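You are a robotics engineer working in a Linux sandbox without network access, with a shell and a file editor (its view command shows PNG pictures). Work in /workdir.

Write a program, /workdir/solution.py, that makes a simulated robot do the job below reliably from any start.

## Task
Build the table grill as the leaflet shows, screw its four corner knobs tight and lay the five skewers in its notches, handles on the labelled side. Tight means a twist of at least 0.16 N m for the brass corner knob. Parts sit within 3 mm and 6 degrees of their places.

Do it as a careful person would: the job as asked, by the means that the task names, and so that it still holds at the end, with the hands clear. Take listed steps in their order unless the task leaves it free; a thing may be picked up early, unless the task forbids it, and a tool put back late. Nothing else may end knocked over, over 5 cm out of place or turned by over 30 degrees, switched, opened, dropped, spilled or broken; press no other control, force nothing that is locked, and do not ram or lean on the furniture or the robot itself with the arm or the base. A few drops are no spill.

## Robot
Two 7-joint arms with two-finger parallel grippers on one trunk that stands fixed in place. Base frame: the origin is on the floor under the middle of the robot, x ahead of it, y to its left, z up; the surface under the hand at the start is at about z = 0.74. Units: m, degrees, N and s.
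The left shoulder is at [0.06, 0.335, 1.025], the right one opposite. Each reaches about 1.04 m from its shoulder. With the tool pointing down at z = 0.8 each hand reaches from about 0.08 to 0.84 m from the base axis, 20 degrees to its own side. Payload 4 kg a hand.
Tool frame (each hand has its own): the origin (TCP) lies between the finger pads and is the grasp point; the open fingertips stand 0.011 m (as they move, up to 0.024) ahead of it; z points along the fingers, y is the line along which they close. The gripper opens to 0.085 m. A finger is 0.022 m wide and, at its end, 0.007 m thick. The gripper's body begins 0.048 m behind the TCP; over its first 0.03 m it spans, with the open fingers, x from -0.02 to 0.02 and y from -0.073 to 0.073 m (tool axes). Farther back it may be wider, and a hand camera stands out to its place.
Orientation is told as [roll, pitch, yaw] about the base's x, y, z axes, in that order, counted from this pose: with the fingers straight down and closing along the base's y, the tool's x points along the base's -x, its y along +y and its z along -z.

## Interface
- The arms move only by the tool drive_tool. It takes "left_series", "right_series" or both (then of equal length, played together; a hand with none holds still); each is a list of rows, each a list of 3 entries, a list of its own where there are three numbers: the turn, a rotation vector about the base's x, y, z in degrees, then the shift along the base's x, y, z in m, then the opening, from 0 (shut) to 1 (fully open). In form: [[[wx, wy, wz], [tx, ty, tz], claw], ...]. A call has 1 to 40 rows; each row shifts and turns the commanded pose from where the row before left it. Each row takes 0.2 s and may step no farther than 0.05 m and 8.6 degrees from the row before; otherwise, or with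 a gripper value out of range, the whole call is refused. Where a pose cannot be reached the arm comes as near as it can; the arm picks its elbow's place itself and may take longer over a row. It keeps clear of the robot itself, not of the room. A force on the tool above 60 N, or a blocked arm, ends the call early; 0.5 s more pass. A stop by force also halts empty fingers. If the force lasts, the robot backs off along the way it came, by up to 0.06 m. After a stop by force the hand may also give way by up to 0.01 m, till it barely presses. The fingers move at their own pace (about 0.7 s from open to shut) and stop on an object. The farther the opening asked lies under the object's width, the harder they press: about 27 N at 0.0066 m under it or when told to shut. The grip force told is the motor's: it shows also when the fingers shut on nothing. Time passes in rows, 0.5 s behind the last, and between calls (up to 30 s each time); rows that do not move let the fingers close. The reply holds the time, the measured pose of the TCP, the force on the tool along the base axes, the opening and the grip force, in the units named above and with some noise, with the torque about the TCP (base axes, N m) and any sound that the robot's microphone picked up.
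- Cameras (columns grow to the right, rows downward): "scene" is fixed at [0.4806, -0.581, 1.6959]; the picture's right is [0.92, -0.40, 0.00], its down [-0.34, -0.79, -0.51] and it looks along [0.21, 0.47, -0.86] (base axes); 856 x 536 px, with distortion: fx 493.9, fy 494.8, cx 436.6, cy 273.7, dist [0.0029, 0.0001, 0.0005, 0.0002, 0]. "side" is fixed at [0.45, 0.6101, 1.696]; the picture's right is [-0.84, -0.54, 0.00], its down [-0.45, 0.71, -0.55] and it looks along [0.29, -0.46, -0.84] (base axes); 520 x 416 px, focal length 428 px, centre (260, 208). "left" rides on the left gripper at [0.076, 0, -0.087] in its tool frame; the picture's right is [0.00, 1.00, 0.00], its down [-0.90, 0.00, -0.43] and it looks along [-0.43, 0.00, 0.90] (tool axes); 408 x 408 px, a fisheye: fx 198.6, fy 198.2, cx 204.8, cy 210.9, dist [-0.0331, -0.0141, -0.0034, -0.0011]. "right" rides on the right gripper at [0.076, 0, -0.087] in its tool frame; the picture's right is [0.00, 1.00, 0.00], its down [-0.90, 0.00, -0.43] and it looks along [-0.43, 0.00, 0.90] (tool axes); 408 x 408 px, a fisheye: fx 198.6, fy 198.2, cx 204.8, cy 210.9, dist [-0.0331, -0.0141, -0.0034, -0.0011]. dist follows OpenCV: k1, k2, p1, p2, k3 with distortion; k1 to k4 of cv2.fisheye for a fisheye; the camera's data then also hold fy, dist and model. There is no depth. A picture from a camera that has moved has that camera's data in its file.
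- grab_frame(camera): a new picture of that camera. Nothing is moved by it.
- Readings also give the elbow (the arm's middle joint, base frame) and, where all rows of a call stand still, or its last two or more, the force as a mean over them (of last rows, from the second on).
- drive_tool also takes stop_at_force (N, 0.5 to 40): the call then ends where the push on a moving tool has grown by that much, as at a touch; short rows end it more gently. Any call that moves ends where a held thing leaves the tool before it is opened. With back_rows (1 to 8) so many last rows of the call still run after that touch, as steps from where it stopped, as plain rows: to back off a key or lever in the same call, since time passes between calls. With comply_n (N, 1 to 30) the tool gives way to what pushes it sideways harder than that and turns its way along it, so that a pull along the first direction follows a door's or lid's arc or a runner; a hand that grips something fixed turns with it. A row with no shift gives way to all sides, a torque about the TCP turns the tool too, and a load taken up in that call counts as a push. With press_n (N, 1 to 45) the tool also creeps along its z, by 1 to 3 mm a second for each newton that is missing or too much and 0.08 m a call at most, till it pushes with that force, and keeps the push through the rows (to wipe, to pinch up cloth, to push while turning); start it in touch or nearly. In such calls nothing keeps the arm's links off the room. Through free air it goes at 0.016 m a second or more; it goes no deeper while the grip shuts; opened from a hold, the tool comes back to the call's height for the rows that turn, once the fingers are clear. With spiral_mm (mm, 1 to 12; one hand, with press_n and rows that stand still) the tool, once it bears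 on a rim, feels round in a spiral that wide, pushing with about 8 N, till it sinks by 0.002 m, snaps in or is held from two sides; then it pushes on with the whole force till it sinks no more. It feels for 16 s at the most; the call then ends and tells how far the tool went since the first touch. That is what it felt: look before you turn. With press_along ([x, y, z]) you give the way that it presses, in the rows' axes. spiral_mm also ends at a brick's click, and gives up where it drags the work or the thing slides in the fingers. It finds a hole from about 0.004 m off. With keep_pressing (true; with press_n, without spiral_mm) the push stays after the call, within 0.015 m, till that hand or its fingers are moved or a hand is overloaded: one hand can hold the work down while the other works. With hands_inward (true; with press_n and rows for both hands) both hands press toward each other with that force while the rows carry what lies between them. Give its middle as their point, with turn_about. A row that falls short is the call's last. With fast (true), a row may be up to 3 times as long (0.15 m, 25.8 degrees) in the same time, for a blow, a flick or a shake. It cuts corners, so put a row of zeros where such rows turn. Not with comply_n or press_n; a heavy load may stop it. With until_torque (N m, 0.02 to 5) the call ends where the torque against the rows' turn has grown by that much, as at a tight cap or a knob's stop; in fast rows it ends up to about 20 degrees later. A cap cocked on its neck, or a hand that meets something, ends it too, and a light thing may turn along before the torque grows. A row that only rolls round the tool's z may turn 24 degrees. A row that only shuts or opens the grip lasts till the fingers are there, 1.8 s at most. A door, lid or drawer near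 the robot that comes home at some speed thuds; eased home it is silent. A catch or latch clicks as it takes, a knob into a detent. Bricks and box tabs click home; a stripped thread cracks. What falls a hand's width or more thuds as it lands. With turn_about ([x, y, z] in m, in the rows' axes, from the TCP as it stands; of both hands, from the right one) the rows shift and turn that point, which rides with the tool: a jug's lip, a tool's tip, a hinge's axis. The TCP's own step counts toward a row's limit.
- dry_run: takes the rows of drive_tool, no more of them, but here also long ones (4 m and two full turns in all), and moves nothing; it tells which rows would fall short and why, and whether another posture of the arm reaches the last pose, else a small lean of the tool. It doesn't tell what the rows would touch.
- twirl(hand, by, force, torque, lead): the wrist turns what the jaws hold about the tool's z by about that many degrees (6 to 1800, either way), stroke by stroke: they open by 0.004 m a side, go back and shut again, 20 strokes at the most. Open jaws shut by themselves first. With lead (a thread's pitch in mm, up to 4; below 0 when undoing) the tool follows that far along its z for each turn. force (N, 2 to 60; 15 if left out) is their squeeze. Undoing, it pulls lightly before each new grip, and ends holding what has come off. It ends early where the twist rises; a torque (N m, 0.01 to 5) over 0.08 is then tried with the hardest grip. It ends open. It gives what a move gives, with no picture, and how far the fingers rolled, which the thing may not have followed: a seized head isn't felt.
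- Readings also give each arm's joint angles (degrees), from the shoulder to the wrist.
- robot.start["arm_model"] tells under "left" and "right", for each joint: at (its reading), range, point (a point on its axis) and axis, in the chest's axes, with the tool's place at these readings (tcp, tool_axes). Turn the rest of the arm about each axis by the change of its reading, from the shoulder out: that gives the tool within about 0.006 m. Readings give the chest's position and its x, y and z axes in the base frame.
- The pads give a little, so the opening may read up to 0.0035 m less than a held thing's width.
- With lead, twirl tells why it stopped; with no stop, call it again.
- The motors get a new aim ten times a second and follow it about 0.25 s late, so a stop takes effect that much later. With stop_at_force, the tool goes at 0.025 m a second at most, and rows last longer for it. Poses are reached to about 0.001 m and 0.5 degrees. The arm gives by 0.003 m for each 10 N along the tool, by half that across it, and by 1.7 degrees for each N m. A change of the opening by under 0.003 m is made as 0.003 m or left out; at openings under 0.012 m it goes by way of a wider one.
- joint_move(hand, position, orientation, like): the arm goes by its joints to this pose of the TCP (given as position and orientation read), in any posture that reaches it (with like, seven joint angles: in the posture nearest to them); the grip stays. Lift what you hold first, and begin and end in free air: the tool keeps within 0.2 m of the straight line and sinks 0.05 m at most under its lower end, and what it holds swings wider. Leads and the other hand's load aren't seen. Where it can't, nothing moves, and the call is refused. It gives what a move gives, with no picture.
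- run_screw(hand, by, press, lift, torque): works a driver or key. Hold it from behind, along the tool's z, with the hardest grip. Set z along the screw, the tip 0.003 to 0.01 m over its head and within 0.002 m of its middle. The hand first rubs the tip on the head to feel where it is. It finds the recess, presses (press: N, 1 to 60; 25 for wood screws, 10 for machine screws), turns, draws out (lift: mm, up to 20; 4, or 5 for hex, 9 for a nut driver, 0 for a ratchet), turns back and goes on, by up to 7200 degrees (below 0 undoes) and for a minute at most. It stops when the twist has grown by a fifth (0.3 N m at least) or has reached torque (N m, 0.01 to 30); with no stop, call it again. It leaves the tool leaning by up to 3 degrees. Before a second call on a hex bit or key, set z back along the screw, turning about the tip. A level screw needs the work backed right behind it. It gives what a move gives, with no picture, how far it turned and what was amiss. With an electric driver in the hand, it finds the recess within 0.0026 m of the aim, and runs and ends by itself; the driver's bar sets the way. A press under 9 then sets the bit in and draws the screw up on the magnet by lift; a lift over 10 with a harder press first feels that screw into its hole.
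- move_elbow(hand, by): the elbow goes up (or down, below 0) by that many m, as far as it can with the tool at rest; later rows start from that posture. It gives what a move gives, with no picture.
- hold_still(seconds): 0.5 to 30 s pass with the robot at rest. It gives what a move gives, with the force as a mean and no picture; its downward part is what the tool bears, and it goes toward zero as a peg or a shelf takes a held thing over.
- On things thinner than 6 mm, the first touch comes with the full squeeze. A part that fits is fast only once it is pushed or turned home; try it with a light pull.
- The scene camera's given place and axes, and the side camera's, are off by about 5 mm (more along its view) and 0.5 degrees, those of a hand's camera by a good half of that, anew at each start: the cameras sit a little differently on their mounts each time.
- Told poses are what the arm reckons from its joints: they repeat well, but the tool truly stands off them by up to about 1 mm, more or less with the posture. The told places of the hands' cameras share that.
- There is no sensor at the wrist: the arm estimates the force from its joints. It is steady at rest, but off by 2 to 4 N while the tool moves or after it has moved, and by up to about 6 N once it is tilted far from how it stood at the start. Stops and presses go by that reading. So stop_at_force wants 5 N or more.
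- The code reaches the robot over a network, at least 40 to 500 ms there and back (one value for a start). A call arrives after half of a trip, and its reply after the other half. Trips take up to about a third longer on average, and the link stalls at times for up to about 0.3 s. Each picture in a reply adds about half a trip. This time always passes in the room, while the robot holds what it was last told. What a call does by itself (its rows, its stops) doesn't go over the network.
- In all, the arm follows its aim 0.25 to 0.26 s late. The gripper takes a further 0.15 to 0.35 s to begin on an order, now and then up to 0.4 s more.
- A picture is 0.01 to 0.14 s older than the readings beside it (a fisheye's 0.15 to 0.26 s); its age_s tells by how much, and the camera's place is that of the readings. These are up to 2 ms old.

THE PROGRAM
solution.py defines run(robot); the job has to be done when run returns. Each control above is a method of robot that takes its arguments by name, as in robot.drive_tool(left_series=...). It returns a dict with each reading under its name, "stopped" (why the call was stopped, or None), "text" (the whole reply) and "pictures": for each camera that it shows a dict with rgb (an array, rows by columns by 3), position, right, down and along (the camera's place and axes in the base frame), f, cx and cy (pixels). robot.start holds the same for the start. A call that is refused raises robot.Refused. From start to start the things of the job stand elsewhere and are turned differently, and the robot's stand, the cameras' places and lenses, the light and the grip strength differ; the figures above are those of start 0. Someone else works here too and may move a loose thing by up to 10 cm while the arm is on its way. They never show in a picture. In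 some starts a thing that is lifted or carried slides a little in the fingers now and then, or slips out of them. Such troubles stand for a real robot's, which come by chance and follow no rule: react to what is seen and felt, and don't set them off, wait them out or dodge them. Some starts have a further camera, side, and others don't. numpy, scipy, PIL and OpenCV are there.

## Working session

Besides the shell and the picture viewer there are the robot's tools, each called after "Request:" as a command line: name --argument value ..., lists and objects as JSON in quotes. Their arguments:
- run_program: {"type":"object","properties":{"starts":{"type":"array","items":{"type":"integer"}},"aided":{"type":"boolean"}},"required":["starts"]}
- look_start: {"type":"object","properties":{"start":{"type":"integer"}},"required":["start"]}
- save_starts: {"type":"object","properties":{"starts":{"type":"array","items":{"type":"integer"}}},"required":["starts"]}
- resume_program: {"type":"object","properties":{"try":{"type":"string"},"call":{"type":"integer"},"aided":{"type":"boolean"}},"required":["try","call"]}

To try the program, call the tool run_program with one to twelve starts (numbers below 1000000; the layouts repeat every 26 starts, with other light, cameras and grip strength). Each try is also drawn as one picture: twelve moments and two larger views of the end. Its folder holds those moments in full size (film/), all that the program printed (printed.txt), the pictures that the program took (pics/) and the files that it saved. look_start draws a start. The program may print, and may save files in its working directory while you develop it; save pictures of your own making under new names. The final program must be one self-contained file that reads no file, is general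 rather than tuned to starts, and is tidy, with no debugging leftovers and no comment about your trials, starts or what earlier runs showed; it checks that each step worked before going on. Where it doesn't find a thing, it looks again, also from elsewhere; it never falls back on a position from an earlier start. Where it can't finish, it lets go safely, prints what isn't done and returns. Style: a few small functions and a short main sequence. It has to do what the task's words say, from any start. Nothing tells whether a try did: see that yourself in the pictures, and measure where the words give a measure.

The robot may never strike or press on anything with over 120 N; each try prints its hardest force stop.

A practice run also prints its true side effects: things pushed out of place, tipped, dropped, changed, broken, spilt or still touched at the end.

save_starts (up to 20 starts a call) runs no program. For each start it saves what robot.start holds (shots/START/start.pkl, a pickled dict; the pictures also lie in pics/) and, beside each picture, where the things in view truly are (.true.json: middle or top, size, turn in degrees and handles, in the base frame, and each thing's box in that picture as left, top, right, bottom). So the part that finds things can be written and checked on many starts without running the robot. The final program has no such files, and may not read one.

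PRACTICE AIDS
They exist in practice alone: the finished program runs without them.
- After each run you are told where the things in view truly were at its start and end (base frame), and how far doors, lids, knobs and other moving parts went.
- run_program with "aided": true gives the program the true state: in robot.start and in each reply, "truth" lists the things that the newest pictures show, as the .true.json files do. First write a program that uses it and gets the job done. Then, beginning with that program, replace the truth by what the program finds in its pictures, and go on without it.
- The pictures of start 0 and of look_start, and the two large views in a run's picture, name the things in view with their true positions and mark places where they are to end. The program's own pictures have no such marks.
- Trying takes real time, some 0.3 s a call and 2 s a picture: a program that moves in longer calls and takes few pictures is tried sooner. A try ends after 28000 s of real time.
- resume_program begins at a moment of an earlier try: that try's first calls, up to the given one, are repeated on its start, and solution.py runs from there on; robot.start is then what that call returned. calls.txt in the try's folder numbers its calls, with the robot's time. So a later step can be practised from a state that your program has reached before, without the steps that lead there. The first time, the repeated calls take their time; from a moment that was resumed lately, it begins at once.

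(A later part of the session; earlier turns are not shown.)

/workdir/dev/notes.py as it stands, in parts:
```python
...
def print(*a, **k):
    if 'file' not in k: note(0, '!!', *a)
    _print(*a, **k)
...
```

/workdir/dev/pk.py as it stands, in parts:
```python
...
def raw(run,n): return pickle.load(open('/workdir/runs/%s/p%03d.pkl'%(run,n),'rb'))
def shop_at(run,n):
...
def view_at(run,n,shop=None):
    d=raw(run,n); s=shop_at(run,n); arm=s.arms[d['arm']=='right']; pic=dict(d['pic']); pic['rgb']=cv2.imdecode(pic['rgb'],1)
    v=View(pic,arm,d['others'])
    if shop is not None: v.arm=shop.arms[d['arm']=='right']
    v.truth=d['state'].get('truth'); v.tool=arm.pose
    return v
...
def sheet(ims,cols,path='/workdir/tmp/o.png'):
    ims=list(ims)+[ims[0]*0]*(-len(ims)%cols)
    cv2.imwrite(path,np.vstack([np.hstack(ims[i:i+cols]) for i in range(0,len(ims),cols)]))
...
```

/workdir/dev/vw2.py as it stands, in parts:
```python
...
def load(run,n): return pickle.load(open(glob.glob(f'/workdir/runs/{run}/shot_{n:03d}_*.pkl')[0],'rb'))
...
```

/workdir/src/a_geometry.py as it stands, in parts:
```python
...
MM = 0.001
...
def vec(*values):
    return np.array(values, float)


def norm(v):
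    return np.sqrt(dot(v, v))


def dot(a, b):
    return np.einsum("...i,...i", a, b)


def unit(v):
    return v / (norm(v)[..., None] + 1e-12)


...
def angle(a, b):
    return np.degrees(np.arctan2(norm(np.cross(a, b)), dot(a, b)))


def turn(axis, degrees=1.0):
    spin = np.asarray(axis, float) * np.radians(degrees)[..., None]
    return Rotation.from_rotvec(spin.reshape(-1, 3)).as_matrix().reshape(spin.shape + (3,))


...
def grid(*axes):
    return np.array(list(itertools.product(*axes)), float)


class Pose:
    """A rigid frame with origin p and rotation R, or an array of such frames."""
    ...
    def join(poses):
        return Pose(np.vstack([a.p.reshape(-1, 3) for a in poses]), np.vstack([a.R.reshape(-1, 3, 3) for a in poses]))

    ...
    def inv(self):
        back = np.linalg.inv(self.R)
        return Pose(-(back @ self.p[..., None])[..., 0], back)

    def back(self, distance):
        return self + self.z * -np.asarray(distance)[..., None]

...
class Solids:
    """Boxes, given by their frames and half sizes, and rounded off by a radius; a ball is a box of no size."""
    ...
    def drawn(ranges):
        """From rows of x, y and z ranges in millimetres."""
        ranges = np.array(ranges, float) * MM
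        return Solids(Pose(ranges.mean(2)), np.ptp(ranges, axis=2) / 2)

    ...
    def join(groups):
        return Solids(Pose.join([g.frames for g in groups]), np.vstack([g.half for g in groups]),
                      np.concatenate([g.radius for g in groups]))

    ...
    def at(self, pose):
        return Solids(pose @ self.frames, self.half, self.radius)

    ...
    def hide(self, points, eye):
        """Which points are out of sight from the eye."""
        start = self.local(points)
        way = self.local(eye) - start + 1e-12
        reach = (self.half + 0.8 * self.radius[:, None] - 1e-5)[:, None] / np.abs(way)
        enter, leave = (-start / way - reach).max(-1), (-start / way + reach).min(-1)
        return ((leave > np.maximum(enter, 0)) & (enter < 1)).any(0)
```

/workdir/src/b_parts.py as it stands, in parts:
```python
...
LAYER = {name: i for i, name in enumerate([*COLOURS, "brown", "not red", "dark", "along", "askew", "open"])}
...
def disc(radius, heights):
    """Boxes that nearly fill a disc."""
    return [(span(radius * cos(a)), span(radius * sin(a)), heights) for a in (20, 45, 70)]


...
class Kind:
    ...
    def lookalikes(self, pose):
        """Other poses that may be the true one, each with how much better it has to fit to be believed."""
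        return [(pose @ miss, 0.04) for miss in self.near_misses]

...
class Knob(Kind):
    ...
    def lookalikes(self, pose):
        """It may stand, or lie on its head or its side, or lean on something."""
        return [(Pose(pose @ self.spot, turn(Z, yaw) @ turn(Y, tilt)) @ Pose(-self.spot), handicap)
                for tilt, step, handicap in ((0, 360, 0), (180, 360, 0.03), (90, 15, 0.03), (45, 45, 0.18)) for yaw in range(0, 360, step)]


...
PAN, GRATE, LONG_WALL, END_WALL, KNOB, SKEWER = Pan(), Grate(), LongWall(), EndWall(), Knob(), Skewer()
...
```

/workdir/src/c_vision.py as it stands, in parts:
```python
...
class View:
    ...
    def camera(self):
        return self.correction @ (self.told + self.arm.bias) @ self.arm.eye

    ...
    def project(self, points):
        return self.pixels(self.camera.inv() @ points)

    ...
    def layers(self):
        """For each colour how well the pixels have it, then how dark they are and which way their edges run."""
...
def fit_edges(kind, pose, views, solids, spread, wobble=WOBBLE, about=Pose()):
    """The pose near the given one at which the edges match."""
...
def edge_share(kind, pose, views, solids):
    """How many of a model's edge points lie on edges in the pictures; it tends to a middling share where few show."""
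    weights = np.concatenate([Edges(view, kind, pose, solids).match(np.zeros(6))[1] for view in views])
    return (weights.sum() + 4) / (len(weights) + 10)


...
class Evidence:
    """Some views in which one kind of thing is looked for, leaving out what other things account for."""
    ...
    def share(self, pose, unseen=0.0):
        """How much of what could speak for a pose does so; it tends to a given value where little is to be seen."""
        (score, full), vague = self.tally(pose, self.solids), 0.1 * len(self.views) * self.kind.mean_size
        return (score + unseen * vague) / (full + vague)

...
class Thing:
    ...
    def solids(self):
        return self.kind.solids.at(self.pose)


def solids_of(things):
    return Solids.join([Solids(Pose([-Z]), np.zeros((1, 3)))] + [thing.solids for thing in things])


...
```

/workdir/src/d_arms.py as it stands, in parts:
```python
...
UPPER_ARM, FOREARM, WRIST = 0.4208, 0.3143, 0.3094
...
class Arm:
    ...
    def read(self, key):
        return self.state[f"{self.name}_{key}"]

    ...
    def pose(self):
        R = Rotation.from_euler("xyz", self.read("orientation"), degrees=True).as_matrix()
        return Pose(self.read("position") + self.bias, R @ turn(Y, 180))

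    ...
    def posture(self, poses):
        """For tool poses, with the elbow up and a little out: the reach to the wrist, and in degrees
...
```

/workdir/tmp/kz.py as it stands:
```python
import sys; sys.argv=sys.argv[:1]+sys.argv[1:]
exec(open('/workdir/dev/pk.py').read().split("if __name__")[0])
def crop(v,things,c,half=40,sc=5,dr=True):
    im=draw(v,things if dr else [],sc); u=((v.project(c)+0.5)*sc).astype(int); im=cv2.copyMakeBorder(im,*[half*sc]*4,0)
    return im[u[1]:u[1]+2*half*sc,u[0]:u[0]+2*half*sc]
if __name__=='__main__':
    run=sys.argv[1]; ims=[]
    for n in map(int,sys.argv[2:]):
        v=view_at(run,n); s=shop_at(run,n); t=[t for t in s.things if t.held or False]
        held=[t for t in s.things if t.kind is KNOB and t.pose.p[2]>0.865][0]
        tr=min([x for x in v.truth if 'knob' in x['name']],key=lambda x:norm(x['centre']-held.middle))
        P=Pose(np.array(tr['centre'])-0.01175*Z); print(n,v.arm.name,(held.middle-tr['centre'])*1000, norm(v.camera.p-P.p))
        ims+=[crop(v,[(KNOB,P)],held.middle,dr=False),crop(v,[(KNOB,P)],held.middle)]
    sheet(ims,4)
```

```bash
cd /workdir && cat > tmp/jt2.py <<'E'
import sys
exec(open('/workdir/dev/pk.py').read().split("if __name__")[0])
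rows=[]
for run in sys.argv[1:]:
    prev={}
    for f in sorted(glob.glob(f'/workdir/runs/{run}/p*.pkl')):
        n=int(f[-7:-4]); s=shop_at(run,n); a=s.arms[raw(run,n)['arm']=='right']
        way = unit(a.pose.back(WRIST).p - a.shoulder); h0=unit(np.cross(way, Z + 0.2 * a.side * Y)); h=unit(np.cross(way, a.read("elbow") - a.shoulder))
        sw=np.degrees(np.arctan2(dot(np.cross(h0,h),way),dot(h0,h)))*a.side; j=a.read('joint angles'); po=a.posture(a.pose)
        rows.append([*j,po[0]*1000,*po[1:],sw,a.side])
        bad=j[5]<0 or j[1]<0 or abs(j[4])>100 or abs(sw)>50
        if bad and not prev.get(a.name): print(run[4:],n,a.name,'t%.0f'%a.state['time'],np.round(j).astype(int),np.round([po[0]*1000,*po[1:]]),'sw %.0f'%sw)
        prev[a.name]=bad
R=np.array(rows); print(len(R)); print('roll pct',np.percentile(np.abs(R[:,9]),[50,90,95,99]),'bend',np.percentile(R[:,8],[1,5,10,50]),'swivel',np.percentile(R[:,11],[1,5,25,50,75,95,99]))
print('corr sw~twist,roll',np.linalg.lstsq(np.c_[R[:,10]*R[:,12],R[:,9]*R[:,12],np.ones(len(R))],R[:,11],rcond=None)[0].round(3).tolist())
E
python3 tmp/jt2.py 022_start1 022_start6 022_start13 022_start15 022_start20 022_start24 021_start14 021_start2; grep -h -B1 -A1 elbow runs/022_start13/log.txt | cut -c1-120 | head -40
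```

```text
start6 40 left t265 [ 73  57  50 108 -17 -23  -8] [449.  51. 131.   6.] sw 48
start13 1 left t12 [131 -20 143 112  37  31 -43] [424.  32.  37.  -9.] sw 1
start13 38 left t319 [ 43  39  40 129  22 -27 -44] [336.  33. 141. -10.] sw 34
start13 121 left t1795 [  40   49   27  123 -140   68  128] [ 369.   50. -148.    8.] sw 30
start13 172 left t2398 [ 85  42  59 136  -1 -14 -17] [306.  46. 110. -11.] sw 43
start13 176 right t2440 [ 22  37   4 132  17 -35  -8] [ 318.   33. -178.  -13.] sw 12
start24 54 left t420 [ 67  55  45 105 -20 -23   0] [465.  48. 131.   9.] sw 43
start24 101 right t704 [  11   68   82   77  113  -96 -175] [583.  65.  -6.  38.] sw 82
start14 49 left t289 [  6  35  12 126  19 -26 -19] [346.  26. 162.   6.] sw 18
start14 80 right t462 [  70   47   11  107  107   46 -128] [ 453.   57. -109.   13.] sw 12
start14 250 left t2129 [-41  47  -8 132 -35 -49  41] [309.  52. 142.   7.] sw 3
start14 300 left t2322 [-10  48  18 129 -78 -33  37] [333.  56. 101. -36.] sw 22
1676
roll pct [ 20.5  46.8  55.4 115.5] bend [26.3 32.9 43.9 61.1] swivel [-43.8 -33.5 -11.3   4.3  16.7  37.2  46.8]
corr sw~twist,roll [-0.182, 0.249, 1.668]
  21 c  1 p4     travel left 1 0 0.020
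  24 c  1 p4   elbow left [0.1921, 0.6512, 1.2629]
  29 c  1 p5     travel left 1 0 0.020
--
  86 c  5 p18     travel left 1 0 0.020
  88 c  5 p18 stuck left None [0.6415, 0.0323, 0.9179] [-3.3, 26.8, 169.5] [175.3, -67.2, 93.3, 84.9, 93.4, 82.8, -71.5]
  88 c  5 p18     travel left 1 0 0.020
  90 c  5 p18 stuck left None [0.6419, 0.0331, 0.9177] [-3.4, 26.9, 170.0] [175.4, -67.1, 93.5, 84.7, 93.4, 82.9, -71.9]
  99 c  5 p18     travel left 1 0 0.020
--
 608 c106 p74     travel left 1 1 0.000
 614 c106 p74   elbow left [0.4081, 0.094, 1.0078]
 625 c106 p74 plan end wall left 1.7 True [795. 566. 759.] lean 15 slant 29 
--
 634 c108 p76     travel left 1 1 0.002
 641 c108 p76   elbow left [0.4679, 0.2539, 1.095]
 644 c109 p77     merits end wall 0 1.39 1.35 0.33 0.61 0.69 0.50 0.84 1.17 0.63 0.42
--
1111 c143 p99     travel left 1 0 0.004
1115 c143 p99   elbow left [0.104, -0.014, 1.2629]
1123 c143 p101     pan 0.51 pan [704.  34. 801.] err [-0.9 -0.8 -0. ] yaw -0.2 tilt 0.0/0.0
--
1498 c171 p109     travel right 1 0 0.015
1503 c171 p109   elbow right [0.4381, -0.4598, 1.156]
1511 c172 p111     pan 0.58 pan [705.  33. 801.] err [-0.5 -1.5 -0. ] yaw 0.2 tilt 0.0/0.0
--
1749 c178 p116     travel left 1 0 0.000
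1753 c178 p116   elbow left [0.2199, 0.2109, 1.3949]
1755 c178 p116     travel right 1 0 0.020
--
2092 c198 p131     travel right 1 0 -0.001
2095 c198 p131   elbow right [0.453, -0.3921, 1.1629]
2099 c199 p132     pan 0.51 pan [704.  34. 801.] err [-0.7 -1.  -0. ] yaw -0.1 tilt 0.0/0.0
--
2258 c220 p153     travel right 2 1 0.001
2263 c220 p153   elbow right [0.366, -0.108, 1.209]
2266 c220 p154   refined 0.76 0.86 skewer [ 748. -436.  746.] err [-0.  -1.1  1.1] yaw -0.5 tilt 1.7/2.0
```

```bash
cd /workdir && awk '$1>=225 && $1<=420' runs/022_start1/log.txt | grep -v -E "travel|shut in|merits| pan " | cut -c1-175 | sed 's/  */ /g' | head -70
```

```text
 227 c 75 p36 refined 1.01 0.93 long wall [671. 194. 777.] err [ 0.9 -1.3 -0.6] yaw -0.1 tilt 0.3/0.0
 227 c 75 p36 plan long wall right 4.6 True [671. 194. 777.] lean 44 slant 0 
 232 c 77 p37 refined 1.02 1.13 long wall [671. 194. 777.] err [ 0.6 -1.4 -0.9] yaw 0.0 tilt 0.5/0.0
 240 c 77 p37 gap 0.0019 short [ 0.1 -0.4 0.7 -0.3 0.3 0.1]
 254 c 79 p39 slid [ 1.1 0. -4.7 -0.3 3.7 0.1] 1.19
 254 c 79 p39 held long wall [770. -16. 906.] err [-0.4 0.6 -0.2] yaw 0.3 tilt 3.7/4.0
 254 c 79 p39 line up 0.097 [-3.2 -0.2 -6.1 -0. 3.7 0.3]
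 258 c 80 p41 slid [0.3 0.4 0.5 0.3 0. 0.6] 1.19
 258 c 80 p41 held long wall [770. -16. 912.] err [ 0.1 -0. -0.3] yaw -0.4 tilt 1.2/1.0
 258 c 80 p41 line up 0.097 [-0.1 -1.2 -0.3 -1.2 -0.1 -0.2]
 266 c 81 p43 slid [-0.2 0.3 0.3 0.3 0.1 0.7] 1.19
 266 c 81 p43 held long wall [770. -16. 890.] err [-0.3 -0.1 -0.4] yaw -0.4 tilt 0.2/1.0
 266 c 81 p43 line up 0.075 [-0.3 0. -0.4 -0.2 -0. -0.3]
 276 c 82 p45 slid [-0.6 0.2 -0.1 -0.3 0.6 -0.1] 1.13
 276 c 82 p45 held long wall [769. -16. 882.] err [-0.7 -0. -0.1] yaw -0.1 tilt 1.2/1.0
 276 c 82 p45 feet [65.8 68. ] [-0.6 0.8 0.9 1.1 0.5 0. ] [-2.2, 1.5, -1.9]
 294 c 85 p48 refined 1.10 1.11 long wall [770. -16. 816.] err [-0.5 -1. 0.6] yaw 0.0 tilt 0.3/0.0
 294 c 85 p48 misfit long wall 0.39
 294 c 86 p48 plan long wall left 0.4 True [670. 247. 778.] lean 11 slant 0 
 309 c 87 p50 refined 0.98 1.10 long wall [670. 246. 779.] err [ 0.2 -0.6 0.5] yaw 0.0 tilt 0.1/0.0
 309 c 87 p50 plan long wall left 0.4 True [670. 246. 779.] lean 11 slant 0 
 315 c 89 p51 refined 0.98 1.03 long wall [670. 246. 779.] err [ 0.2 -0.7 0.6] yaw -0.0 tilt 0.1/0.0
 321 c 89 p51 gap 0.0019 short [-0. 0.4 0.5 0.1 -0.1 0. ]
 334 c 90 p53 slid [ 1.9 -0.1 -23. -0.1 5.5 1.3] 1.21
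 334 c 90 p53 held long wall [640. -13. 889.] err [-0.2 0.2 0.8] yaw -0.1 tilt 5.5/6.0
 334 c 90 p53 line up 0.097 [ -6.1 0. -23. -0.1 5.5 0.8]
 338 c 91 p55 slid [-0.4 -0.3 -0.5 -0.3 0.9 1.6] 1.21
 338 c 91 p55 held long wall [640. -15. 911.] err [ 0.1 -0.4 0.5] yaw -0.6 tilt 0.6/1.0
 338 c 91 p55 line up 0.097 [-0.6 0.6 -0.5 0. 0.6 0.3]
 346 c 92 p57 slid [-0.2 0.2 -0.1 -0.5 0.7 1.7] 1.13
 346 c 92 p57 held long wall [640. -15. 889.] err [ 0.1 -0.2 -0.3] yaw 0.2 tilt 0.7/1.0
 346 c 92 p57 line up 0.075 [-1. 0.7 -1.3 -0. 0.7 0.1]
 350 c 93 p59 slid [-0.1 0. -0.1 -0.5 0.6 1.7] 1.12
 350 c 93 p59 held long wall [640. -15. 889.] err [ 0. -0.4 -0.6] yaw 0.2 tilt 0.9/1.0
 350 c 93 p59 line up 0.075 [-0.8 0.6 -0.6 -0.1 0.9 0. ]
 355 c 94 p61 slid [-0.5 0.4 -0.1 -0.3 1.3 2.3] 1.17
 355 c 94 p61 held long wall [639. -15. 890.] err [ 0.2 -0.7 -0.2] yaw -0.4 tilt 1.8/2.0
 355 c 94 p61 line up 0.075 [-2. -0.7 -0.2 -0.6 1.7 0.6]
 364 c 95 p63 slid [-0.6 0.6 -0.2 -0.3 1. 2. ] 1.13
 364 c 95 p63 held long wall [639. -15. 882.] err [ 0. -0.1 -0.2] yaw 0.2 tilt 0.9/1.0
 364 c 95 p63 feet [64.8 68.8] [-1.1 -0.7 0.8 -0. 0.9 0.1] [-0.3, 0.1, -2.6]
 369 c 96 p65 slid [-0.4 0.7 -0. -0.4 0.7 2.2] 1.14
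 369 c 96 p65 held long wall [640. -16. 889.] err [ 0.1 -0.5 0.1] yaw -0.7 tilt 1.0/1.0
 369 c 96 p65 line up 0.075 [-0.9 0.4 -0.9 -0.2 1. 0.1]
 373 c 97 p67 slid [ 0.4 0.1 -0.4 -0.7 0.4 1.9] 1.12
 373 c 97 p67 held long wall [640. -15. 889.] err [-0.1 -0.7 0.2] yaw -0.3 tilt 0.5/1.0
 373 c 97 p67 line up 0.075 [-1.3 0.8 -0.8 0.4 0.3 -0.5]
 377 c 97 p69 slid [-0.4 0.4 0.1 -0.3 0.5 2.1] 1.15
 377 c 97 p69 held long wall [640. -16. 890.] err [ 0.4 -0.5 0. ] yaw 0.2 tilt 0.4/1.0
 377 c 97 p69 line up 0.075 [-0.4 1. 0. -0.2 0.4 0. ]
 387 c 98 p71 slid [-0.3 0.1 0.1 -0.8 1.4 1.4] 1.09
 387 c 98 p71 held long wall [639. -14. 882.] err [-0. -0.4 0.6] yaw -0.4 tilt 1.7/2.0
 387 c 98 p71 feet [63.3 69.9] [-2.1 -0.4 0.6 0.7 1.5 -0.4] [1.3, 1.7, -3.1]
 391 c 99 p73 slid [-0.3 -0.1 -0.4 -0.7 0.9 1.5] 1.08
 391 c 99 p73 held long wall [640. -15. 890.] err [-0.4 -0.6 0.2] yaw 0.0 tilt 1.1/1.0
 391 c 99 p73 line up 0.075 [-1.7 0.1 0.2 0.1 1.1 -0.1]
 395 c101 p75 slid [-0.5 0.2 -0.2 -0.8 0.3 1.6] 1.07
 395 c101 p75 held long wall [641. -16. 890.] err [-0.2 0.4 0.1] yaw -0.6 tilt 0.3/1.0
 395 c101 p75 line up 0.075 [-0.3 1.3 0.1 -0.2 0.2 0.3]
 400 c101 p77 slid [ 0.4 0.4 0.1 -0.9 0.3 1.6] 1.11
 400 c101 p77 held long wall [639. -15. 890.] err [-0.1 -0.2 -0. ] yaw 0.1 tilt 0.2/0.0
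 400 c101 p77 line up 0.075 [-0.5 -0.8 -0. -0.1 0.1 -0. ]
 409 c102 p79 slid [-0.7 0.1 -0.4 -0.8 1.7 1.4] 1.11
 409 c102 p79 held long wall [639. -15. 882.] err [ 0.4 0.1 -0.5] yaw -0.3 tilt 1.5/2.0
 409 c102 p79 feet [63.5 69.6] [-1.6 -0.3 0.5 -0.3 1.4 -0.4] [0.7, 1.4, -4.3]
 409 c102 p79 !! While fitting long wall 2: the long wall did not go in.
 418 c104 p81 slid [-0.7 -0.2 -0.1 -0.7 0.9 1.7] 1.21
 418 c104 p81 held long wall [639. -17. 912.] err [ 0.1 -0.7 0.7] yaw 0.2 tilt 0.5/1.0
 418 c104 p81 line up 0.097 [ 0.9 -0.5 -0.3 -0.3 0.5 0. ]
```

```bash
cd /workdir && awk '$1>=330 && $1<=1050' runs/022_start15/log.txt | grep -E "plan|line up|feet|!!|misfit|slid|slide" | cut -c1-150 | sed 's/  */ /g' | awk '!/slid \[/' | head -100
```

```text
 358 c 91 p47 plan long wall left 3.4 True [671. 397. 777.] lean 30 slant 34 
 370 c 93 p49 plan long wall left 3.4 True [671. 396. 778.] lean 30 slant 34 
 395 c 96 p52 line up 0.097 [-1.9 -0.5 -9. -0.3 2.2 -0.3]
 400 c 97 p54 line up 0.097 [ 0.8 -0.5 -0. -0.1 -0.3 0.4]
 407 c 98 p56 line up 0.075 [ 0.2 -1. 0.6 -0.5 0.2 -0.1]
 418 c100 p58 feet [66.9 66.9] [ 0.1 -0.1 0.9 0. -0. -0.1] [2.6, -0.8, -0.7]
 437 c103 p61 misfit long wall 0.59
 437 c103 p61 plan long wall left 0.1 True [671. 344. 777.] lean 0 slant 0 
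 449 c105 p63 plan long wall left 0.1 True [670. 344. 778.] lean 0 slant 0 
 477 c108 p66 line up 0.097 [-0.6 0.4 0.3 0.1 0.4 -0.1]
 484 c109 p68 line up 0.075 [-0.4 -0.6 -0. -0.1 -0.3 0.4]
 489 c110 p70 line up 0.075 [ 0. -0.4 0.2 0. 0.2 -0.2]
 499 c111 p72 feet [68.1 66.4] [ 0.5 0.6 1.3 0.3 -0.4 0.3] [1.0, -0.8, -2.0]
 516 c115 p75 misfit long wall 0.38
 740 c121 p103 plan end wall left 0.4 True [534. 261. 771.] lean 15 slant 0 
 749 c122 p105 plan end wall left 0.4 True [534. 261. 770.] lean 15 slant 0 
 775 c125 p108 line up 0.097 [ 1.7 0.1 -3.5 0.5 -0.7 -0.2]
 779 c126 p110 line up 0.097 [-0.5 -0.5 -0.2 -0.3 -0. 0.3]
 787 c127 p112 line up 0.075 [ 0. -0.3 -0.2 0.1 0.2 -0.4]
 797 c128 p114 feet [66.1 66.8] [-0.3 -0.3 0.5 -0.2 0.3 0.1] [1.2, -0.9, -2.5]
 802 c128 p114 !! While fitting end wall 1: the end wall did not go in.
 852 c129 p118 plan end wall right 0.5 True [ 589. -382. 760.] lean 15 slant 0 
 862 c130 p120 plan end wall right 0.5 True [ 589. -380. 759.] lean 15 slant 0 
 888 c133 p123 line up 0.097 [-1.2 -0.2 -0.6 0.3 0.3 -0.1]
 896 c134 p125 line up 0.075 [-0.5 0.6 0.6 0.1 -0.3 0.5]
 900 c135 p127 line up 0.075 [-0.2 -0.5 0.3 -0.2 0.2 -0. ]
 910 c136 p129 feet [66.4 66.8] [-0. 0.4 0.6 0.3 0.2 -0.1] [-0.2, -1.6, -2.6]
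 927 c141 p132 misfit end wall 0.47
 927 c143 p132 plan end wall left 3.5 False [569. 551. 763.] lean 15 slant 14 [878. 646. 741.]
 942 c146 p134 plan end wall left 4.1 False [568. 558. 760.] lean 15 slant 14 [653. 593. 741.]
 970 c149 p135 plan end wall left 1.6 True [631. 574. 759.] lean 15 slant 43 
 977 c152 p137 plan end wall left 1.6 True [630. 574. 759.] lean 15 slant 43 
1008 c157 p140 line up 0.097 [ 0.4 -0.9 -1. -1. 0.6 0.1]
1016 c159 p142 line up 0.075 [-0.8 0.1 0.4 0.3 0.4 0.1]
1028 c161 p144 feet [67.2 66.7] [ 0.2 -0.1 0.9 0.4 -0.3 -0.2] [2.0, 0.9, -0.5]
1046 c165 p147 misfit end wall 0.88
1046 c167 p147 plan knob left 0.7 True [532. -17. 752.] lean 10 slant 0 
```

```bash
cd /workdir && awk '$1>=1215 && $1<=1320' runs/022_start20/log.txt | grep -v -E "travel|shut in| pan " | cut -c1-150 | sed 's/  */ /g' | head -40;  awk '$1>=1505' runs/022_start20/log.txt | grep -v -E "travel|shut in| pan " | cut -c1-150 | sed 's/  */ /g' | head -34
```

```text
1218 c170 p103 merits knob 2 0.80 0.76 0.82 0.57 0.58 0.47
1218 c170 p103 refined 0.82 0.76 knob [615. 150. 752.] err [-0.5 0.1 -0.4] yaw 0.0 tilt 0.0/0.0
1231 c170 p103 gap 0.024 short [ 1.2 -1.1 0.7 -0.3 -0.1 0.2]
1235 c170 p103 !! While fitting knob 3: the knob has slipped from the hand.
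1244 c173 p106 knob 0.62 -0.08 -0.26 -1.51 -29.55
1244 c179 p106 merits knob 16 0.62 0.58 0.62 0.53 0.67 0.47
1244 c179 p106 found knob [600. 153. 751.] err [ 0.4 -0.7 -0.6] yaw 0.0 tilt 90.0/90.0
1244 c180 p106 plan knob right 0.9 True [ 542. -485. 752.] lean 16 slant 0 
1261 c186 p108 merits knob 0 0.83 0.77 0.83 0.68 0.68 0.57
1261 c186 p108 refined 0.83 0.78 knob [ 543. -486. 752.] err [ 0.6 -0.4 -0.1] yaw 0.0 tilt 0.0/0.0
1261 c186 p108 plan knob right 0.9 True [ 543. -486. 752.] lean 16 slant 0 
1270 c192 p109 merits knob 2 0.94 0.90 0.94 0.69 0.63 0.54
1270 c192 p109 refined 0.94 1.22 knob [ 543. -486. 752.] err [ 0.6 -0. 0. ] yaw 0.0 tilt 0.0/0.0
1283 c192 p109 gap 0.024 short [ 0.8 0.2 0.2 -0. 0.1 -0.3]
1297 c193 p111 slid [ 3.7 0.5 -0.4 -0. 0. -0. ] 0.85
1297 c193 p111 held knob [639. 111. 883.] err [-1.4 -2.7 -0.2] yaw 0.0 tilt 0.3/0.0
1297 c193 p111 line up 0.015 [ 3.3 0.3 -0.5 -0.1 0.3 -0.2]
1301 c194 p113 slid [-0.4 0.4 0.5 -0. 0. -0. ] 0.88
1301 c194 p113 held knob [641. 115. 884.] err [-1.4 -2.4 -1.1] yaw 0.0 tilt 0.2/0.0
1301 c194 p113 line up 0.015 [-0.6 0.5 0.7 0.2 -0. 0.1]
1308 c194 p113 knob height 0.005159355276608268
1311 c194 p113 knob height -0.0005406447233916589
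1506 c201 p116 plan knob right 5.1 True [600. 153. 751.] lean 40 slant 0 
1518 c204 p118 merits knob 2 0.71 0.69 0.76 0.53 0.68 0.51
1518 c204 p118 refined 0.76 0.58 knob [601. 153. 754.] err [ 1.4 -1.1 1.8] yaw 0.0 tilt 0.0/90.0
1518 c204 p118 plan knob left 0.9 True [601. 153. 754.] lean 16 slant 0 
1528 c209 p119 merits knob 0 0.72 0.66 0.72 0.49 0.68 0.48
1528 c209 p119 refined 0.72 0.69 knob [601. 153. 754.] err [ 1. -0.8 2.2] yaw 0.0 tilt 0.0/90.0
1540 c209 p119 gap 0.0235 short [ 0.4 1.4 0.6 -0. -0.3 0.1]
1553 c210 p121 slid [ 1.7 -0.6 -3.4 0. 0. -0. ] 0.53
1553 c210 p121 held knob [ 639. -145. 879.] err [-1.2 1. -0.5] yaw 0.0 tilt 0.0/90.0
1553 c210 p121 line up 0.015 [ 0.7 0. -3.8 -0. 0. 0.1]
1557 c211 p123 slid [ 0.2 -0.3 -0.1 0. 0. 0. ] 0.53
1557 c211 p123 held knob [ 640. -145. 884.] err [-1.3 0.4 -1.3] yaw 0.0 tilt 0.0/90.0
1557 c211 p123 line up 0.015 [ 0.4 -1.2 0.5 -0. 0. 0.2]
1564 c211 p123 knob height 0.004282987977095698
1581 c211 p123 knob height 0.002482987977095674
1591 c216 p126 merits knob 0 -0.23 -0.28 -0.24 -0.28 -0.26 -0.41
1591 c216 p126 gone knob -0.23 -0.14 [ 637. -151. 871.]
1591 c216 p126 !! While fitting knob 4: the knob is not where it was.
1607 c218 p129 knob 0.62 0.62 -0.25 -29.78
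1607 c222 p129 merits knob 14 0.55 0.53 0.55 0.58 0.65 0.50
1607 c222 p129 found knob [ 757. -253. 755.] err [-0.2 -2.8 0.2] yaw 0.0 tilt 90.0/90.0
1607 c226 p129 plan knob right 13.3 False [ 757. -253. 755.] lean 90 slant 0 [ 603. -562. 752.]
1621 c229 p131 merits knob 7 0.54 0.51 0.63 0.53 0.66 0.48
1621 c229 p131 refined 0.69 0.69 knob [ 757. -250. 755.] err [-0.2 -0.1 -0.1] yaw 0.0 tilt 90.0/90.0
1621 c229 p131 !! While fitting knob 4: no way to move the knob.
1621 c230 p131 !! While fitting knob 4: no way to move the knob.
1621 c230 p131 !! While fitting knob 4: no way to move the knob.
1621 c230 p131 !! While fitting knob 4: no way to move the knob.
1621 c231 p131 !! While fitting knob 4: no way to move the knob.
1621 c231 p131 !! While fitting knob 4: no way to move the knob.
1621 c231 p131 !! While fitting knob 4: no way to move the knob.
1621 c231 p131 !! While fitting knob 4: no way to move the knob.
1621 c232 p131 !! While fitting knob 4: no way to move the knob.
1621 c232 p131 !! While fitting knob 4: no way to move the knob.
```

```bash
cd /workdir && cat > tmp/kz2.py <<'E'
exec(open('/workdir/tmp/kz.py').read().split("if __name__=='__main__':\n    run=sys.argv[1]; ims=[]\n    for n in map")[0])
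ims=[]
for run,ns,c in [('022_start20',(104,105,106,117,118,119),(0.6,0.153,0.752)),('022_start20',(101,102,103),(0.615,0.15,0.752)),('022_start20',(107,108,109),(0.543,-0.486,0.752)),('022_start20',(127,128,129,130,131,120),(0.757,-0.25,0.755))]:
    for n in ns:
        v=view_at(run,n); cc=vec(*c) if n!=120 else vec(.639,-.145,.88); ims.append(crop(v,[],cc,half=26,sc=5,dr=False).copy()); cv2.putText(ims[-1],'%d %.2f dip%.0f'%(n,norm(v.camera.p-cc),angle(v.camera.p-cc,Z)*-1+90),(5,20),0,0.6,(255,255,255),1)
sheet(ims,6)
E
python3 tmp/kz2.py
```

```text
(no output)
```

View /workdir/tmp/o.png

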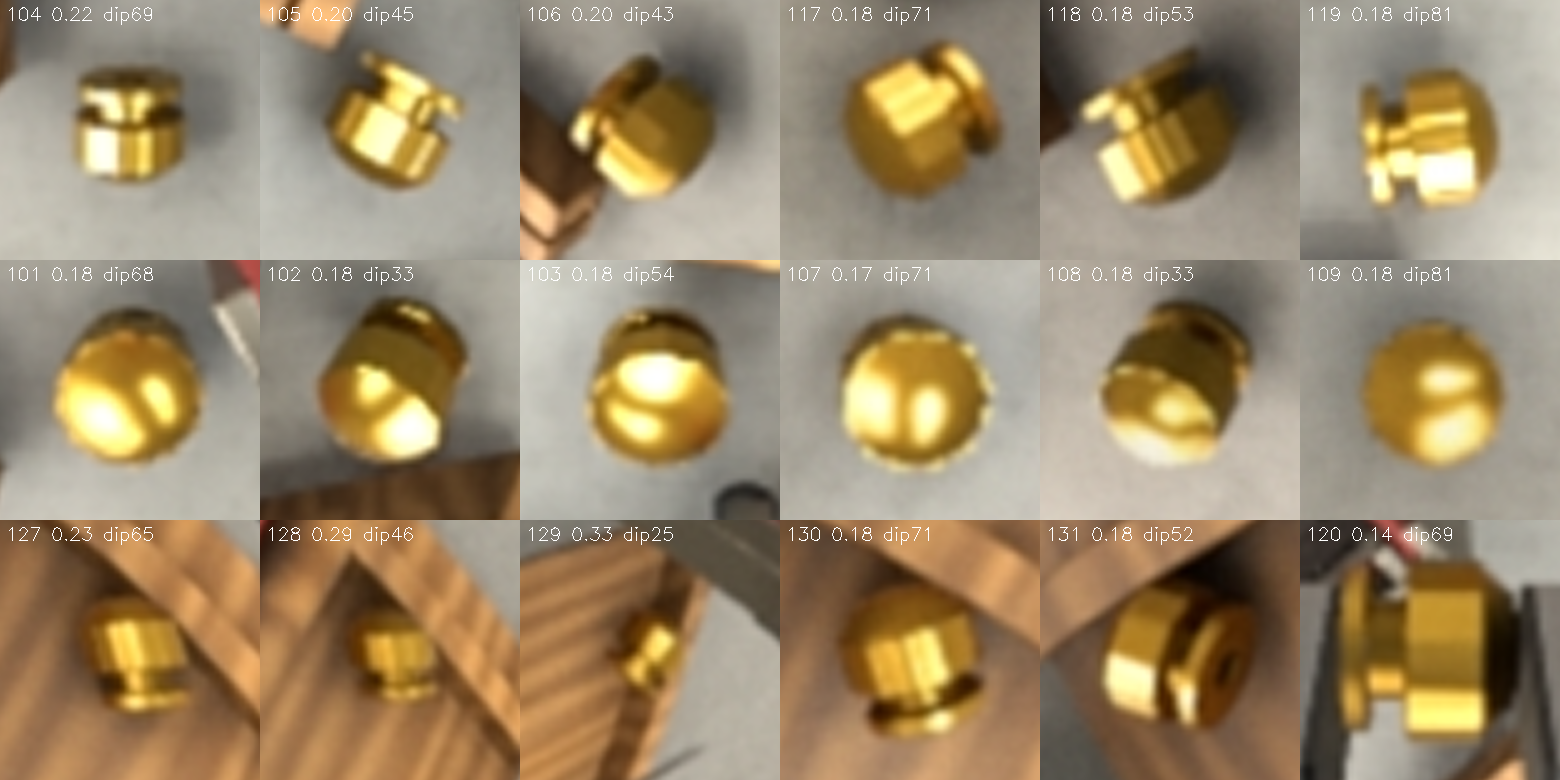

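```bash
cd /workdir && cp -r src tmp/src_bak4 && cat > tmp/kset.py <<'E'
exec(open('/workdir/dev/pk.py').read().split("if __name__")[0])
groups=[]
for run in ['022_start1','022_start6','022_start13','022_start15','022_start20','021_start2','021_start14']:
    cur={}
    for f in sorted(glob.glob(f'/workdir/runs/{run}/p*.pkl')):
        n=int(f[-7:-4])
        if n<21: continue
        d=raw(run,n); pos=np.array(d['pic']['position']); al=np.array(d['pic']['along'])
        for t in d['state'].get('truth') or []:
            c=np.array(t['centre'])
            if 'knob' in t['name'] and norm(c-pos)<0.25 and angle(c-pos,al)<42:
                key=(tuple(np.round(c*200).astype(int)),t['tilt']//20)
                if key in cur and n-cur[key][2][-1]<=2 and len(cur[key][2])<3: cur[key][2].append(n)
                else: cur[key]=[run,t,[n]]; groups.append(cur[key])
groups=[g for g in groups if len(g[2])>=2]
pickle.dump(groups,open('/workdir/tmp/kset.pkl','wb'))
print(len(groups),sum(g[1]['tilt']>20 for g in groups))
for g in groups:
    if g[1]['tilt']>20: print(g[0],g[1]['centre'],g[1]['tilt'],g[2])
E
python3 tmp/kset.py; python3 -c "
import json;print(json.load(open('/workdir/shots/0/pics/000_scene.true.json')))" | cut -c1-1800
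```

```text
214 14
022_start1 [0.605, 0.044, 0.752] 90 [153, 154]
022_start20 [0.6, 0.154, 0.752] 90 [104, 105, 106]
022_start20 [0.6, 0.154, 0.752] 90 [117, 118, 119]
022_start20 [0.64, -0.146, 0.88] 90 [120, 121]
022_start20 [0.641, -0.145, 0.885] 90 [122, 123]
022_start20 [0.757, -0.25, 0.755] 90 [130, 131]
021_start14 [0.648, 0.264, 0.868] 41 [147, 148, 149]
021_start14 [0.648, 0.264, 0.868] 41 [150, 151, 152]
021_start14 [0.641, 0.264, 0.886] 42 [153, 154]
021_start14 [0.643, 0.266, 0.885] 42 [155, 156]
021_start14 [0.648, 0.267, 0.868] 40 [157, 158, 159]
021_start14 [0.648, 0.267, 0.868] 40 [160, 161, 162]
021_start14 [0.642, 0.265, 0.887] 39 [163, 164]
021_start14 [0.666, 0.282, 0.752] 180 [168, 169, 170]
{'time_s': 0.0, 'things': [{'name': 'notched grill wall', 'centre': [0.67, 0.245, 0.778], 'size': [0.249, 0.002, 0.07], 'yaw': 0.0, 'tilt': 0, 'foot_top_z': [0.743, 0.813], 'box': [358, 153, 421, 188]}, {'name': 'grill end wall', 'centre': [0.562, 0.093, 0.761], 'size': [0.119, 0.03, 0.07], 'yaw': -115.0, 'tilt': 36, 'foot_top_z': [0.724, 0.798], 'box': [350, 212, 371, 252]}, {'name': 'cast charcoal grate', 'centre': [0.62, 0.429, 0.754], 'size': [0.115, 0.12, 0.028], 'yaw': 28.0, 'tilt': 0, 'foot_top_z': [0.74, 0.768], 'box': [314, 123, 366, 155]}, {'name': 'notched grill wall', 'centre': [0.67, 0.297, 0.778], 'size': [0.249, 0.002, 0.07], 'yaw': 0.0, 'tilt': 0, 'foot_top_z': [0.743, 0.813], 'box': [353, 138, 414, 172]}, {'name': 'grill end wall', 'centre': [0.546, -0.06, 0.761], 'size': [0.119, 0.03, 0.07], 'yaw': 114.0, 'tilt': 36, 'foot_top_z': [0.724, 0.798], 'box': [357, 284, 389, 328]}, {'name': 'cast charcoal grate', 'centre': [0.928, 0.384, 0.754], 'size': [0.115, 0.12, 0.028], 'yaw': 109.0, 'tilt': 0, 'foot_top_z': [0.74, 0.768], 'box': [417, 102, 477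, 145]}, {'name': 'dark-handled skewer', 'centre': [0.7, -0.177, 0.76], 'size': [0.015, 0.243, 0.015], 'yaw': -90.0, 'tilt': 0, 'foot_top_z': [0.753, 0.768], 'box': [402, 297, 507, 342]}, {'name': 'dark-handled skewer', 'centre': [0.7, -0.221, 0.76], 'size': [0.015, 0.243, 0.015], 'yaw': -90.0, 'tilt': 0, 'foot_top_z': [0.753, 0.768], 'box': [410, 314, 517, 360]}, {'name': 'dark-handled skewer', 'centre': [0.7, -0.265, 0.76], 'size': [0.015, 0.243, 0.015], 'yaw': -90.0, 'tilt': 0, 'foot_top_z': [0.753, 0.768], 'box': [418, 332, 526, 379]}, {'name': 'dark-handled skewer', 'centre': [0.7, -0.309, 0.76], 'size': [0.015, 0.243, 0.015], 'yaw': -90.0, 'tilt': 0, 'foot_top_z': [0.753, 0.768], 'box': [426, 350, 537, 400]}
```

```bash
cd /workdir && cat > tmp/kcl.py <<'E'
exec(open('/workdir/dev/pk.py').read().split("if __name__")[0])
groups=pickle.load(open('/workdir/tmp/kset.pkl','rb'))
odd=[g for g in groups if g[1]['tilt']>20 and not(g[1]['centre'][2]>0.875)]; up=[g for g in groups if g[1]['tilt']<=20 and g[1]['centre'][2]<0.872]
rng=np.random.default_rng(0); up=[up[i] for i in rng.permutation(len(up))[:int(sys.argv[1])]]
body=Solids.drawn(disc(11.4,(0,3))+disc(6.7,(3,8.5))+disc(12.3,(8.5,17.5))+disc(9.8,(17.5,20.3))+disc(6,(20.3,22.6)))
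def filling(ev,pose):
    inside=total=0
    for view in ev.views:
        c,eye=pose@KNOB.spot,view.camera.p
        pts=c+grid(np.arange(-20,20.1,1.0),np.arange(-20,20.1,1.0),[0])*MM@(turn(unit(np.cross(view.camera.z,c-eye)),angle(view.camera.z,c-eye))@view.camera.R).T
        sc=map_coordinates(ev.layers[view][LAYER['brass']].astype(float),view.project(pts).T[::-1],order=1)*~ev.solids.hide(pts+0.02*unit(eye-pts),eye)
        inside+=sc@body.at(pose).hide(pts-0.02*unit(eye-pts),eye); total+=np.maximum(sc,0).sum()
    return inside/(total+1)
out=[]
for run,t,ns in odd+up:
    s=shop_at(run,ns[-1]); views=[view_at(run,n) for n in ns]; c=np.array(t['centre'])
    others=[x for x in s.things if not(x.kind is KNOB and norm(x.middle-c)<0.02)]
    ev=Evidence(KNOB,views,others); p0=Pose(c-KNOB.spot+rng.normal(0,0.001,3))
    hy=KNOB.lookalikes(p0); fits=[fit_edges(KNOB,p,views,ev.solids,vec(2.3,2.3,2.3,0,0,0),about=Pose(KNOB.spot)) for p,_ in hy]
    M=np.array([[edge_share(KNOB,f,views,ev.solids),ev.share(f),filling(ev,f)] for f in fits])
    cls=[slice(0,1),slice(1,2),slice(2,26),slice(26,None)]
    print(run[4:],ns,t['tilt'],'z%.3f'%c[2],' | '.join(' '.join('%.2f'%M[k,j].max() for k in cls) for j in range(3)), 'yaw',15*M[2:26,2].argmax(),15*M[2:26,0].argmax(),flush=True)
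    out.append((t['tilt'],M))
pickle.dump(out,open('/workdir/tmp/kcl.pkl','wb'))
E
time python3 tmp/kcl.py 30
```

```text
start1 [153, 154] 90 z0.752 0.36 0.25 0.35 0.33 | 0.65 0.61 0.71 0.71 | 0.90 0.89 0.94 0.88 yaw 240 240
start20 [104, 105, 106] 90 z0.752 0.38 0.27 0.38 0.35 | 0.56 0.58 0.65 0.62 | 0.83 0.86 0.89 0.85 yaw 180 180
start20 [117, 118, 119] 90 z0.752 0.43 0.29 0.38 0.34 | 0.62 0.53 0.64 0.55 | 0.85 0.83 0.92 0.83 yaw 180 180
start20 [130, 131] 90 z0.755 0.25 0.20 0.28 0.28 | 0.79 0.51 0.82 0.81 | 0.85 0.63 0.91 0.89 yaw 60 45
start14 [147, 148, 149] 41 z0.868 0.31 0.23 0.29 0.38 | 0.72 0.72 0.75 0.75 | 0.85 0.85 0.89 0.91 yaw 300 165
start14 [150, 151, 152] 41 z0.868 0.35 0.30 0.35 0.50 | 0.72 0.71 0.73 0.79 | 0.85 0.85 0.88 0.92 yaw 60 255
start14 [157, 158, 159] 40 z0.868 0.37 0.25 0.34 0.36 | 0.62 0.64 0.68 0.70 | 0.86 0.88 0.87 0.89 yaw 30 270
start14 [160, 161, 162] 40 z0.868 0.39 0.26 0.36 0.47 | 0.75 0.69 0.80 0.79 | 0.85 0.83 0.87 0.93 yaw 270 345
start14 [168, 169, 170] 180 z0.752 0.67 0.55 0.43 0.66 | 0.68 0.66 0.71 0.68 | 0.88 0.89 0.92 0.94 yaw 150 270
start14 [137, 138, 139] 0 z0.868 0.42 0.32 0.33 0.37 | 0.80 0.78 0.77 0.76 | 0.93 0.91 0.91 0.86 yaw 285 105
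start15 [254, 255] 0 z0.862 0.54 0.34 0.43 0.41 | 0.74 0.69 0.72 0.71 | 0.88 0.88 0.86 0.81 yaw 345 45
start15 [158, 159, 160] 0 z0.752 0.60 0.34 0.33 0.46 | 0.81 0.80 0.76 0.73 | 0.91 0.88 0.88 0.90 yaw 105 270
start15 [246, 247, 248] 0 z0.862 0.49 0.32 0.41 0.43 | 0.71 0.68 0.77 0.72 | 0.93 0.90 0.91 0.86 yaw 75 240
start14 [219, 221] 0 z0.862 0.63 0.40 0.41 0.53 | 0.81 0.80 0.82 0.77 | 0.91 0.90 0.89 0.90 yaw 0 300
start2 [28, 29] 0 z0.752 0.55 0.40 0.35 0.54 | 0.78 0.74 0.75 0.75 | 0.91 0.90 0.91 0.89 yaw 120 345
start14 [196, 198] 0 z0.862 0.46 0.41 0.36 0.59 | 0.78 0.76 0.81 0.84 | 0.96 0.94 0.95 0.88 yaw 0 165
start15 [171, 172, 173] 0 z0.868 0.49 0.31 0.31 0.36 | 0.72 0.69 0.71 0.72 | 0.90 0.87 0.86 0.81 yaw 75 255
start1 [127, 128, 129] 0 z0.752 0.57 0.32 0.34 0.44 | 0.82 0.77 0.77 0.75 | 0.94 0.92 0.90 0.89 yaw 270 165
start14 [200, 201, 202] 0 z0.868 0.40 0.30 0.31 0.38 | 0.83 0.79 0.80 0.77 | 0.91 0.89 0.88 0.86 yaw 315 165
start20 [120, 122] 0 z0.862 0.58 0.42 0.40 0.66 | 0.68 0.62 0.68 0.68 | 0.89 0.87 0.89 0.84 yaw 15 180
start2 [142, 143, 144] 0 z0.862 0.49 0.31 0.37 0.42 | 0.83 0.63 0.81 0.79 | 0.90 0.74 0.87 0.85 yaw 210 30
start13 [128, 129, 130] 0 z0.862 0.43 0.26 0.35 0.34 | 0.83 0.79 0.79 0.78 | 0.90 0.89 0.85 0.82 yaw 225 300
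start2 [108, 109, 110] 0 z0.752 0.47 0.30 0.34 0.37 | 0.73 0.71 0.74 0.77 | 0.93 0.92 0.90 0.89 yaw 15 105
start13 [165, 167, 168] 0 z0.862 0.65 0.41 0.41 0.53 | 0.79 0.64 0.77 0.72 | 0.87 0.87 0.87 0.95 yaw 345 240
start15 [200, 201] 0 z0.862 0.36 0.30 0.30 0.34 | 0.64 0.60 0.67 0.67 | 0.81 0.83 0.82 0.81 yaw 240 315
start1 [165, 166, 168] 0 z0.867 0.39 0.24 0.29 0.34 | 0.83 0.76 0.80 0.77 | 0.91 0.87 0.87 0.89 yaw 75 240
start14 [94, 95, 96] 0 z0.752 0.54 0.48 0.37 0.44 | 0.78 0.71 0.72 0.63 | 0.89 0.91 0.88 0.89 yaw 60 60
start13 [107, 108, 109] 0 z0.752 0.59 0.36 0.38 0.39 | 0.86 0.77 0.79 0.73 | 0.94 0.91 0.86 0.91 yaw 30 165
start14 [143, 145] 0 z0.862 0.47 0.40 0.36 0.61 | 0.80 0.75 0.82 0.84 | 0.96 0.95 0.96 0.89 yaw 0 195
start15 [287, 288] 0 z0.862 0.51 0.40 0.39 0.44 | 0.76 0.69 0.76 0.76 | 0.88 0.86 0.86 0.82 yaw 345 240
start14 [314, 316] 0 z0.862 0.58 0.41 0.41 0.49 | 0.82 0.83 0.82 0.78 | 0.90 0.89 0.88 0.90 yaw 195 300
start15 [331, 332] 0 z0.862 0.39 0.30 0.33 0.39 | 0.77 0.70 0.76 0.71 | 0.92 0.86 0.87 0.90 yaw 345 90
start2 [160, 161] 0 z0.862 0.41 0.29 0.37 0.50 | 0.80 0.72 0.82 0.80 | 0.93 0.90 0.91 0.85 yaw 240 330
start15 [218, 219] 0 z0.862 0.37 0.33 0.35 0.39 | 0.55 0.56 0.63 0.63 | 0.73 0.79 0.81 0.80 yaw 75 270
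start15 [190, 191, 192] 0 z0.862 0.49 0.27 0.28 0.34 | 0.74 0.72 0.73 0.66 | 0.88 0.87 0.87 0.87 yaw 90 300
start15 [230, 231] 0 z0.862 0.49 0.33 0.37 0.43 | 0.81 0.76 0.82 0.78 | 0.93 0.90 0.89 0.87 yaw 270 45
start2 [170, 172] 0 z0.862 0.31 0.30 0.39 0.34 | 0.67 0.71 0.76 0.75 | 0.90 0.92 0.93 0.83 yaw 240 90
start20 [101, 102, 103] 0 z0.752 0.47 0.32 0.30 0.35 | 0.70 0.67 0.66 0.66 | 0.91 0.89 0.85 0.83 yaw 270 240
start15 [320, 321] 0 z0.862 0.50 0.37 0.40 0.41 | 0.72 0.69 0.73 0.69 | 0.85 0.84 0.83 0.77 yaw 345 330
real	3m7.861s
user	3m7.093s
sys	0m0.908s
```

```bash
cd /workdir && cat > tmp/kz2.py <<'E'
exec(open('/workdir/tmp/kz.py').read().split("if __name__=='__main__':\n    run=sys.argv[1]; ims=[]\n    for n in map")[0])
ims=[]
for run,ns,c,R in [('021_start14',(168,169,170),(0.666,0.282,0.752),turn(Y,180)),('022_start20',(117,118,119),(0.6,0.154,0.752),turn(Z,180)@turn(Y,90)),('022_start20',(101,102,103),(0.615,0.15,0.752),np.eye(3))]:
    views=[view_at(run,n) for n in ns]; s=shop_at(run,ns[-1]); c=vec(*c); others=[x for x in s.things if not(x.kind is KNOB and norm(x.middle-c)<0.02)]
    f=fit_edges(KNOB,Pose(c,R)@Pose(-KNOB.spot),views,solids_of(others),vec(2.3,2.3,2.3,0,0,0),about=Pose(KNOB.spot)); print((f@KNOB.spot-c)*1000)
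    for n,v in zip(ns,views):
        a=crop(v,[],c,half=22,sc=6,dr=False).copy(); ims.append(a)
        im=cv2.resize(np.ascontiguousarray(v.rgb[:,:,::-1]),None,fx=6,fy=6,interpolation=cv2.INTER_CUBIC)
        points,aa,b=np.moveaxis(KNOB.edges,1,0); eye=f.inv()@v.camera.p; fa,fb=dot(eye-points,aa)>0,dot(eye-points,b)>0
        keep=(fa!=fb)|(fa&(dot(aa,b)<0.7)); keep[keep]=~KNOB.edge_solids.hide(points[keep],eye)
        for u,k in zip(v.project(f@points[keep]),(fa!=fb)[keep]): cv2.circle(im,tuple(((u+0.5)*6-0.5).round().astype(int).tolist()),1,(0,255,0) if k else (255,0,0),-1)
        u=((v.project(c)+0.5)*6).astype(int); ims.append(im[u[1]-132:u[1]+132,u[0]-132:u[0]+132])
sheet(ims,6)
E
python3 tmp/kz2.py
```

```text
[-0.1 -0.2  0.6]
[0.2 0.2 0.4]
[ 0.5  0.  -0.4]
```

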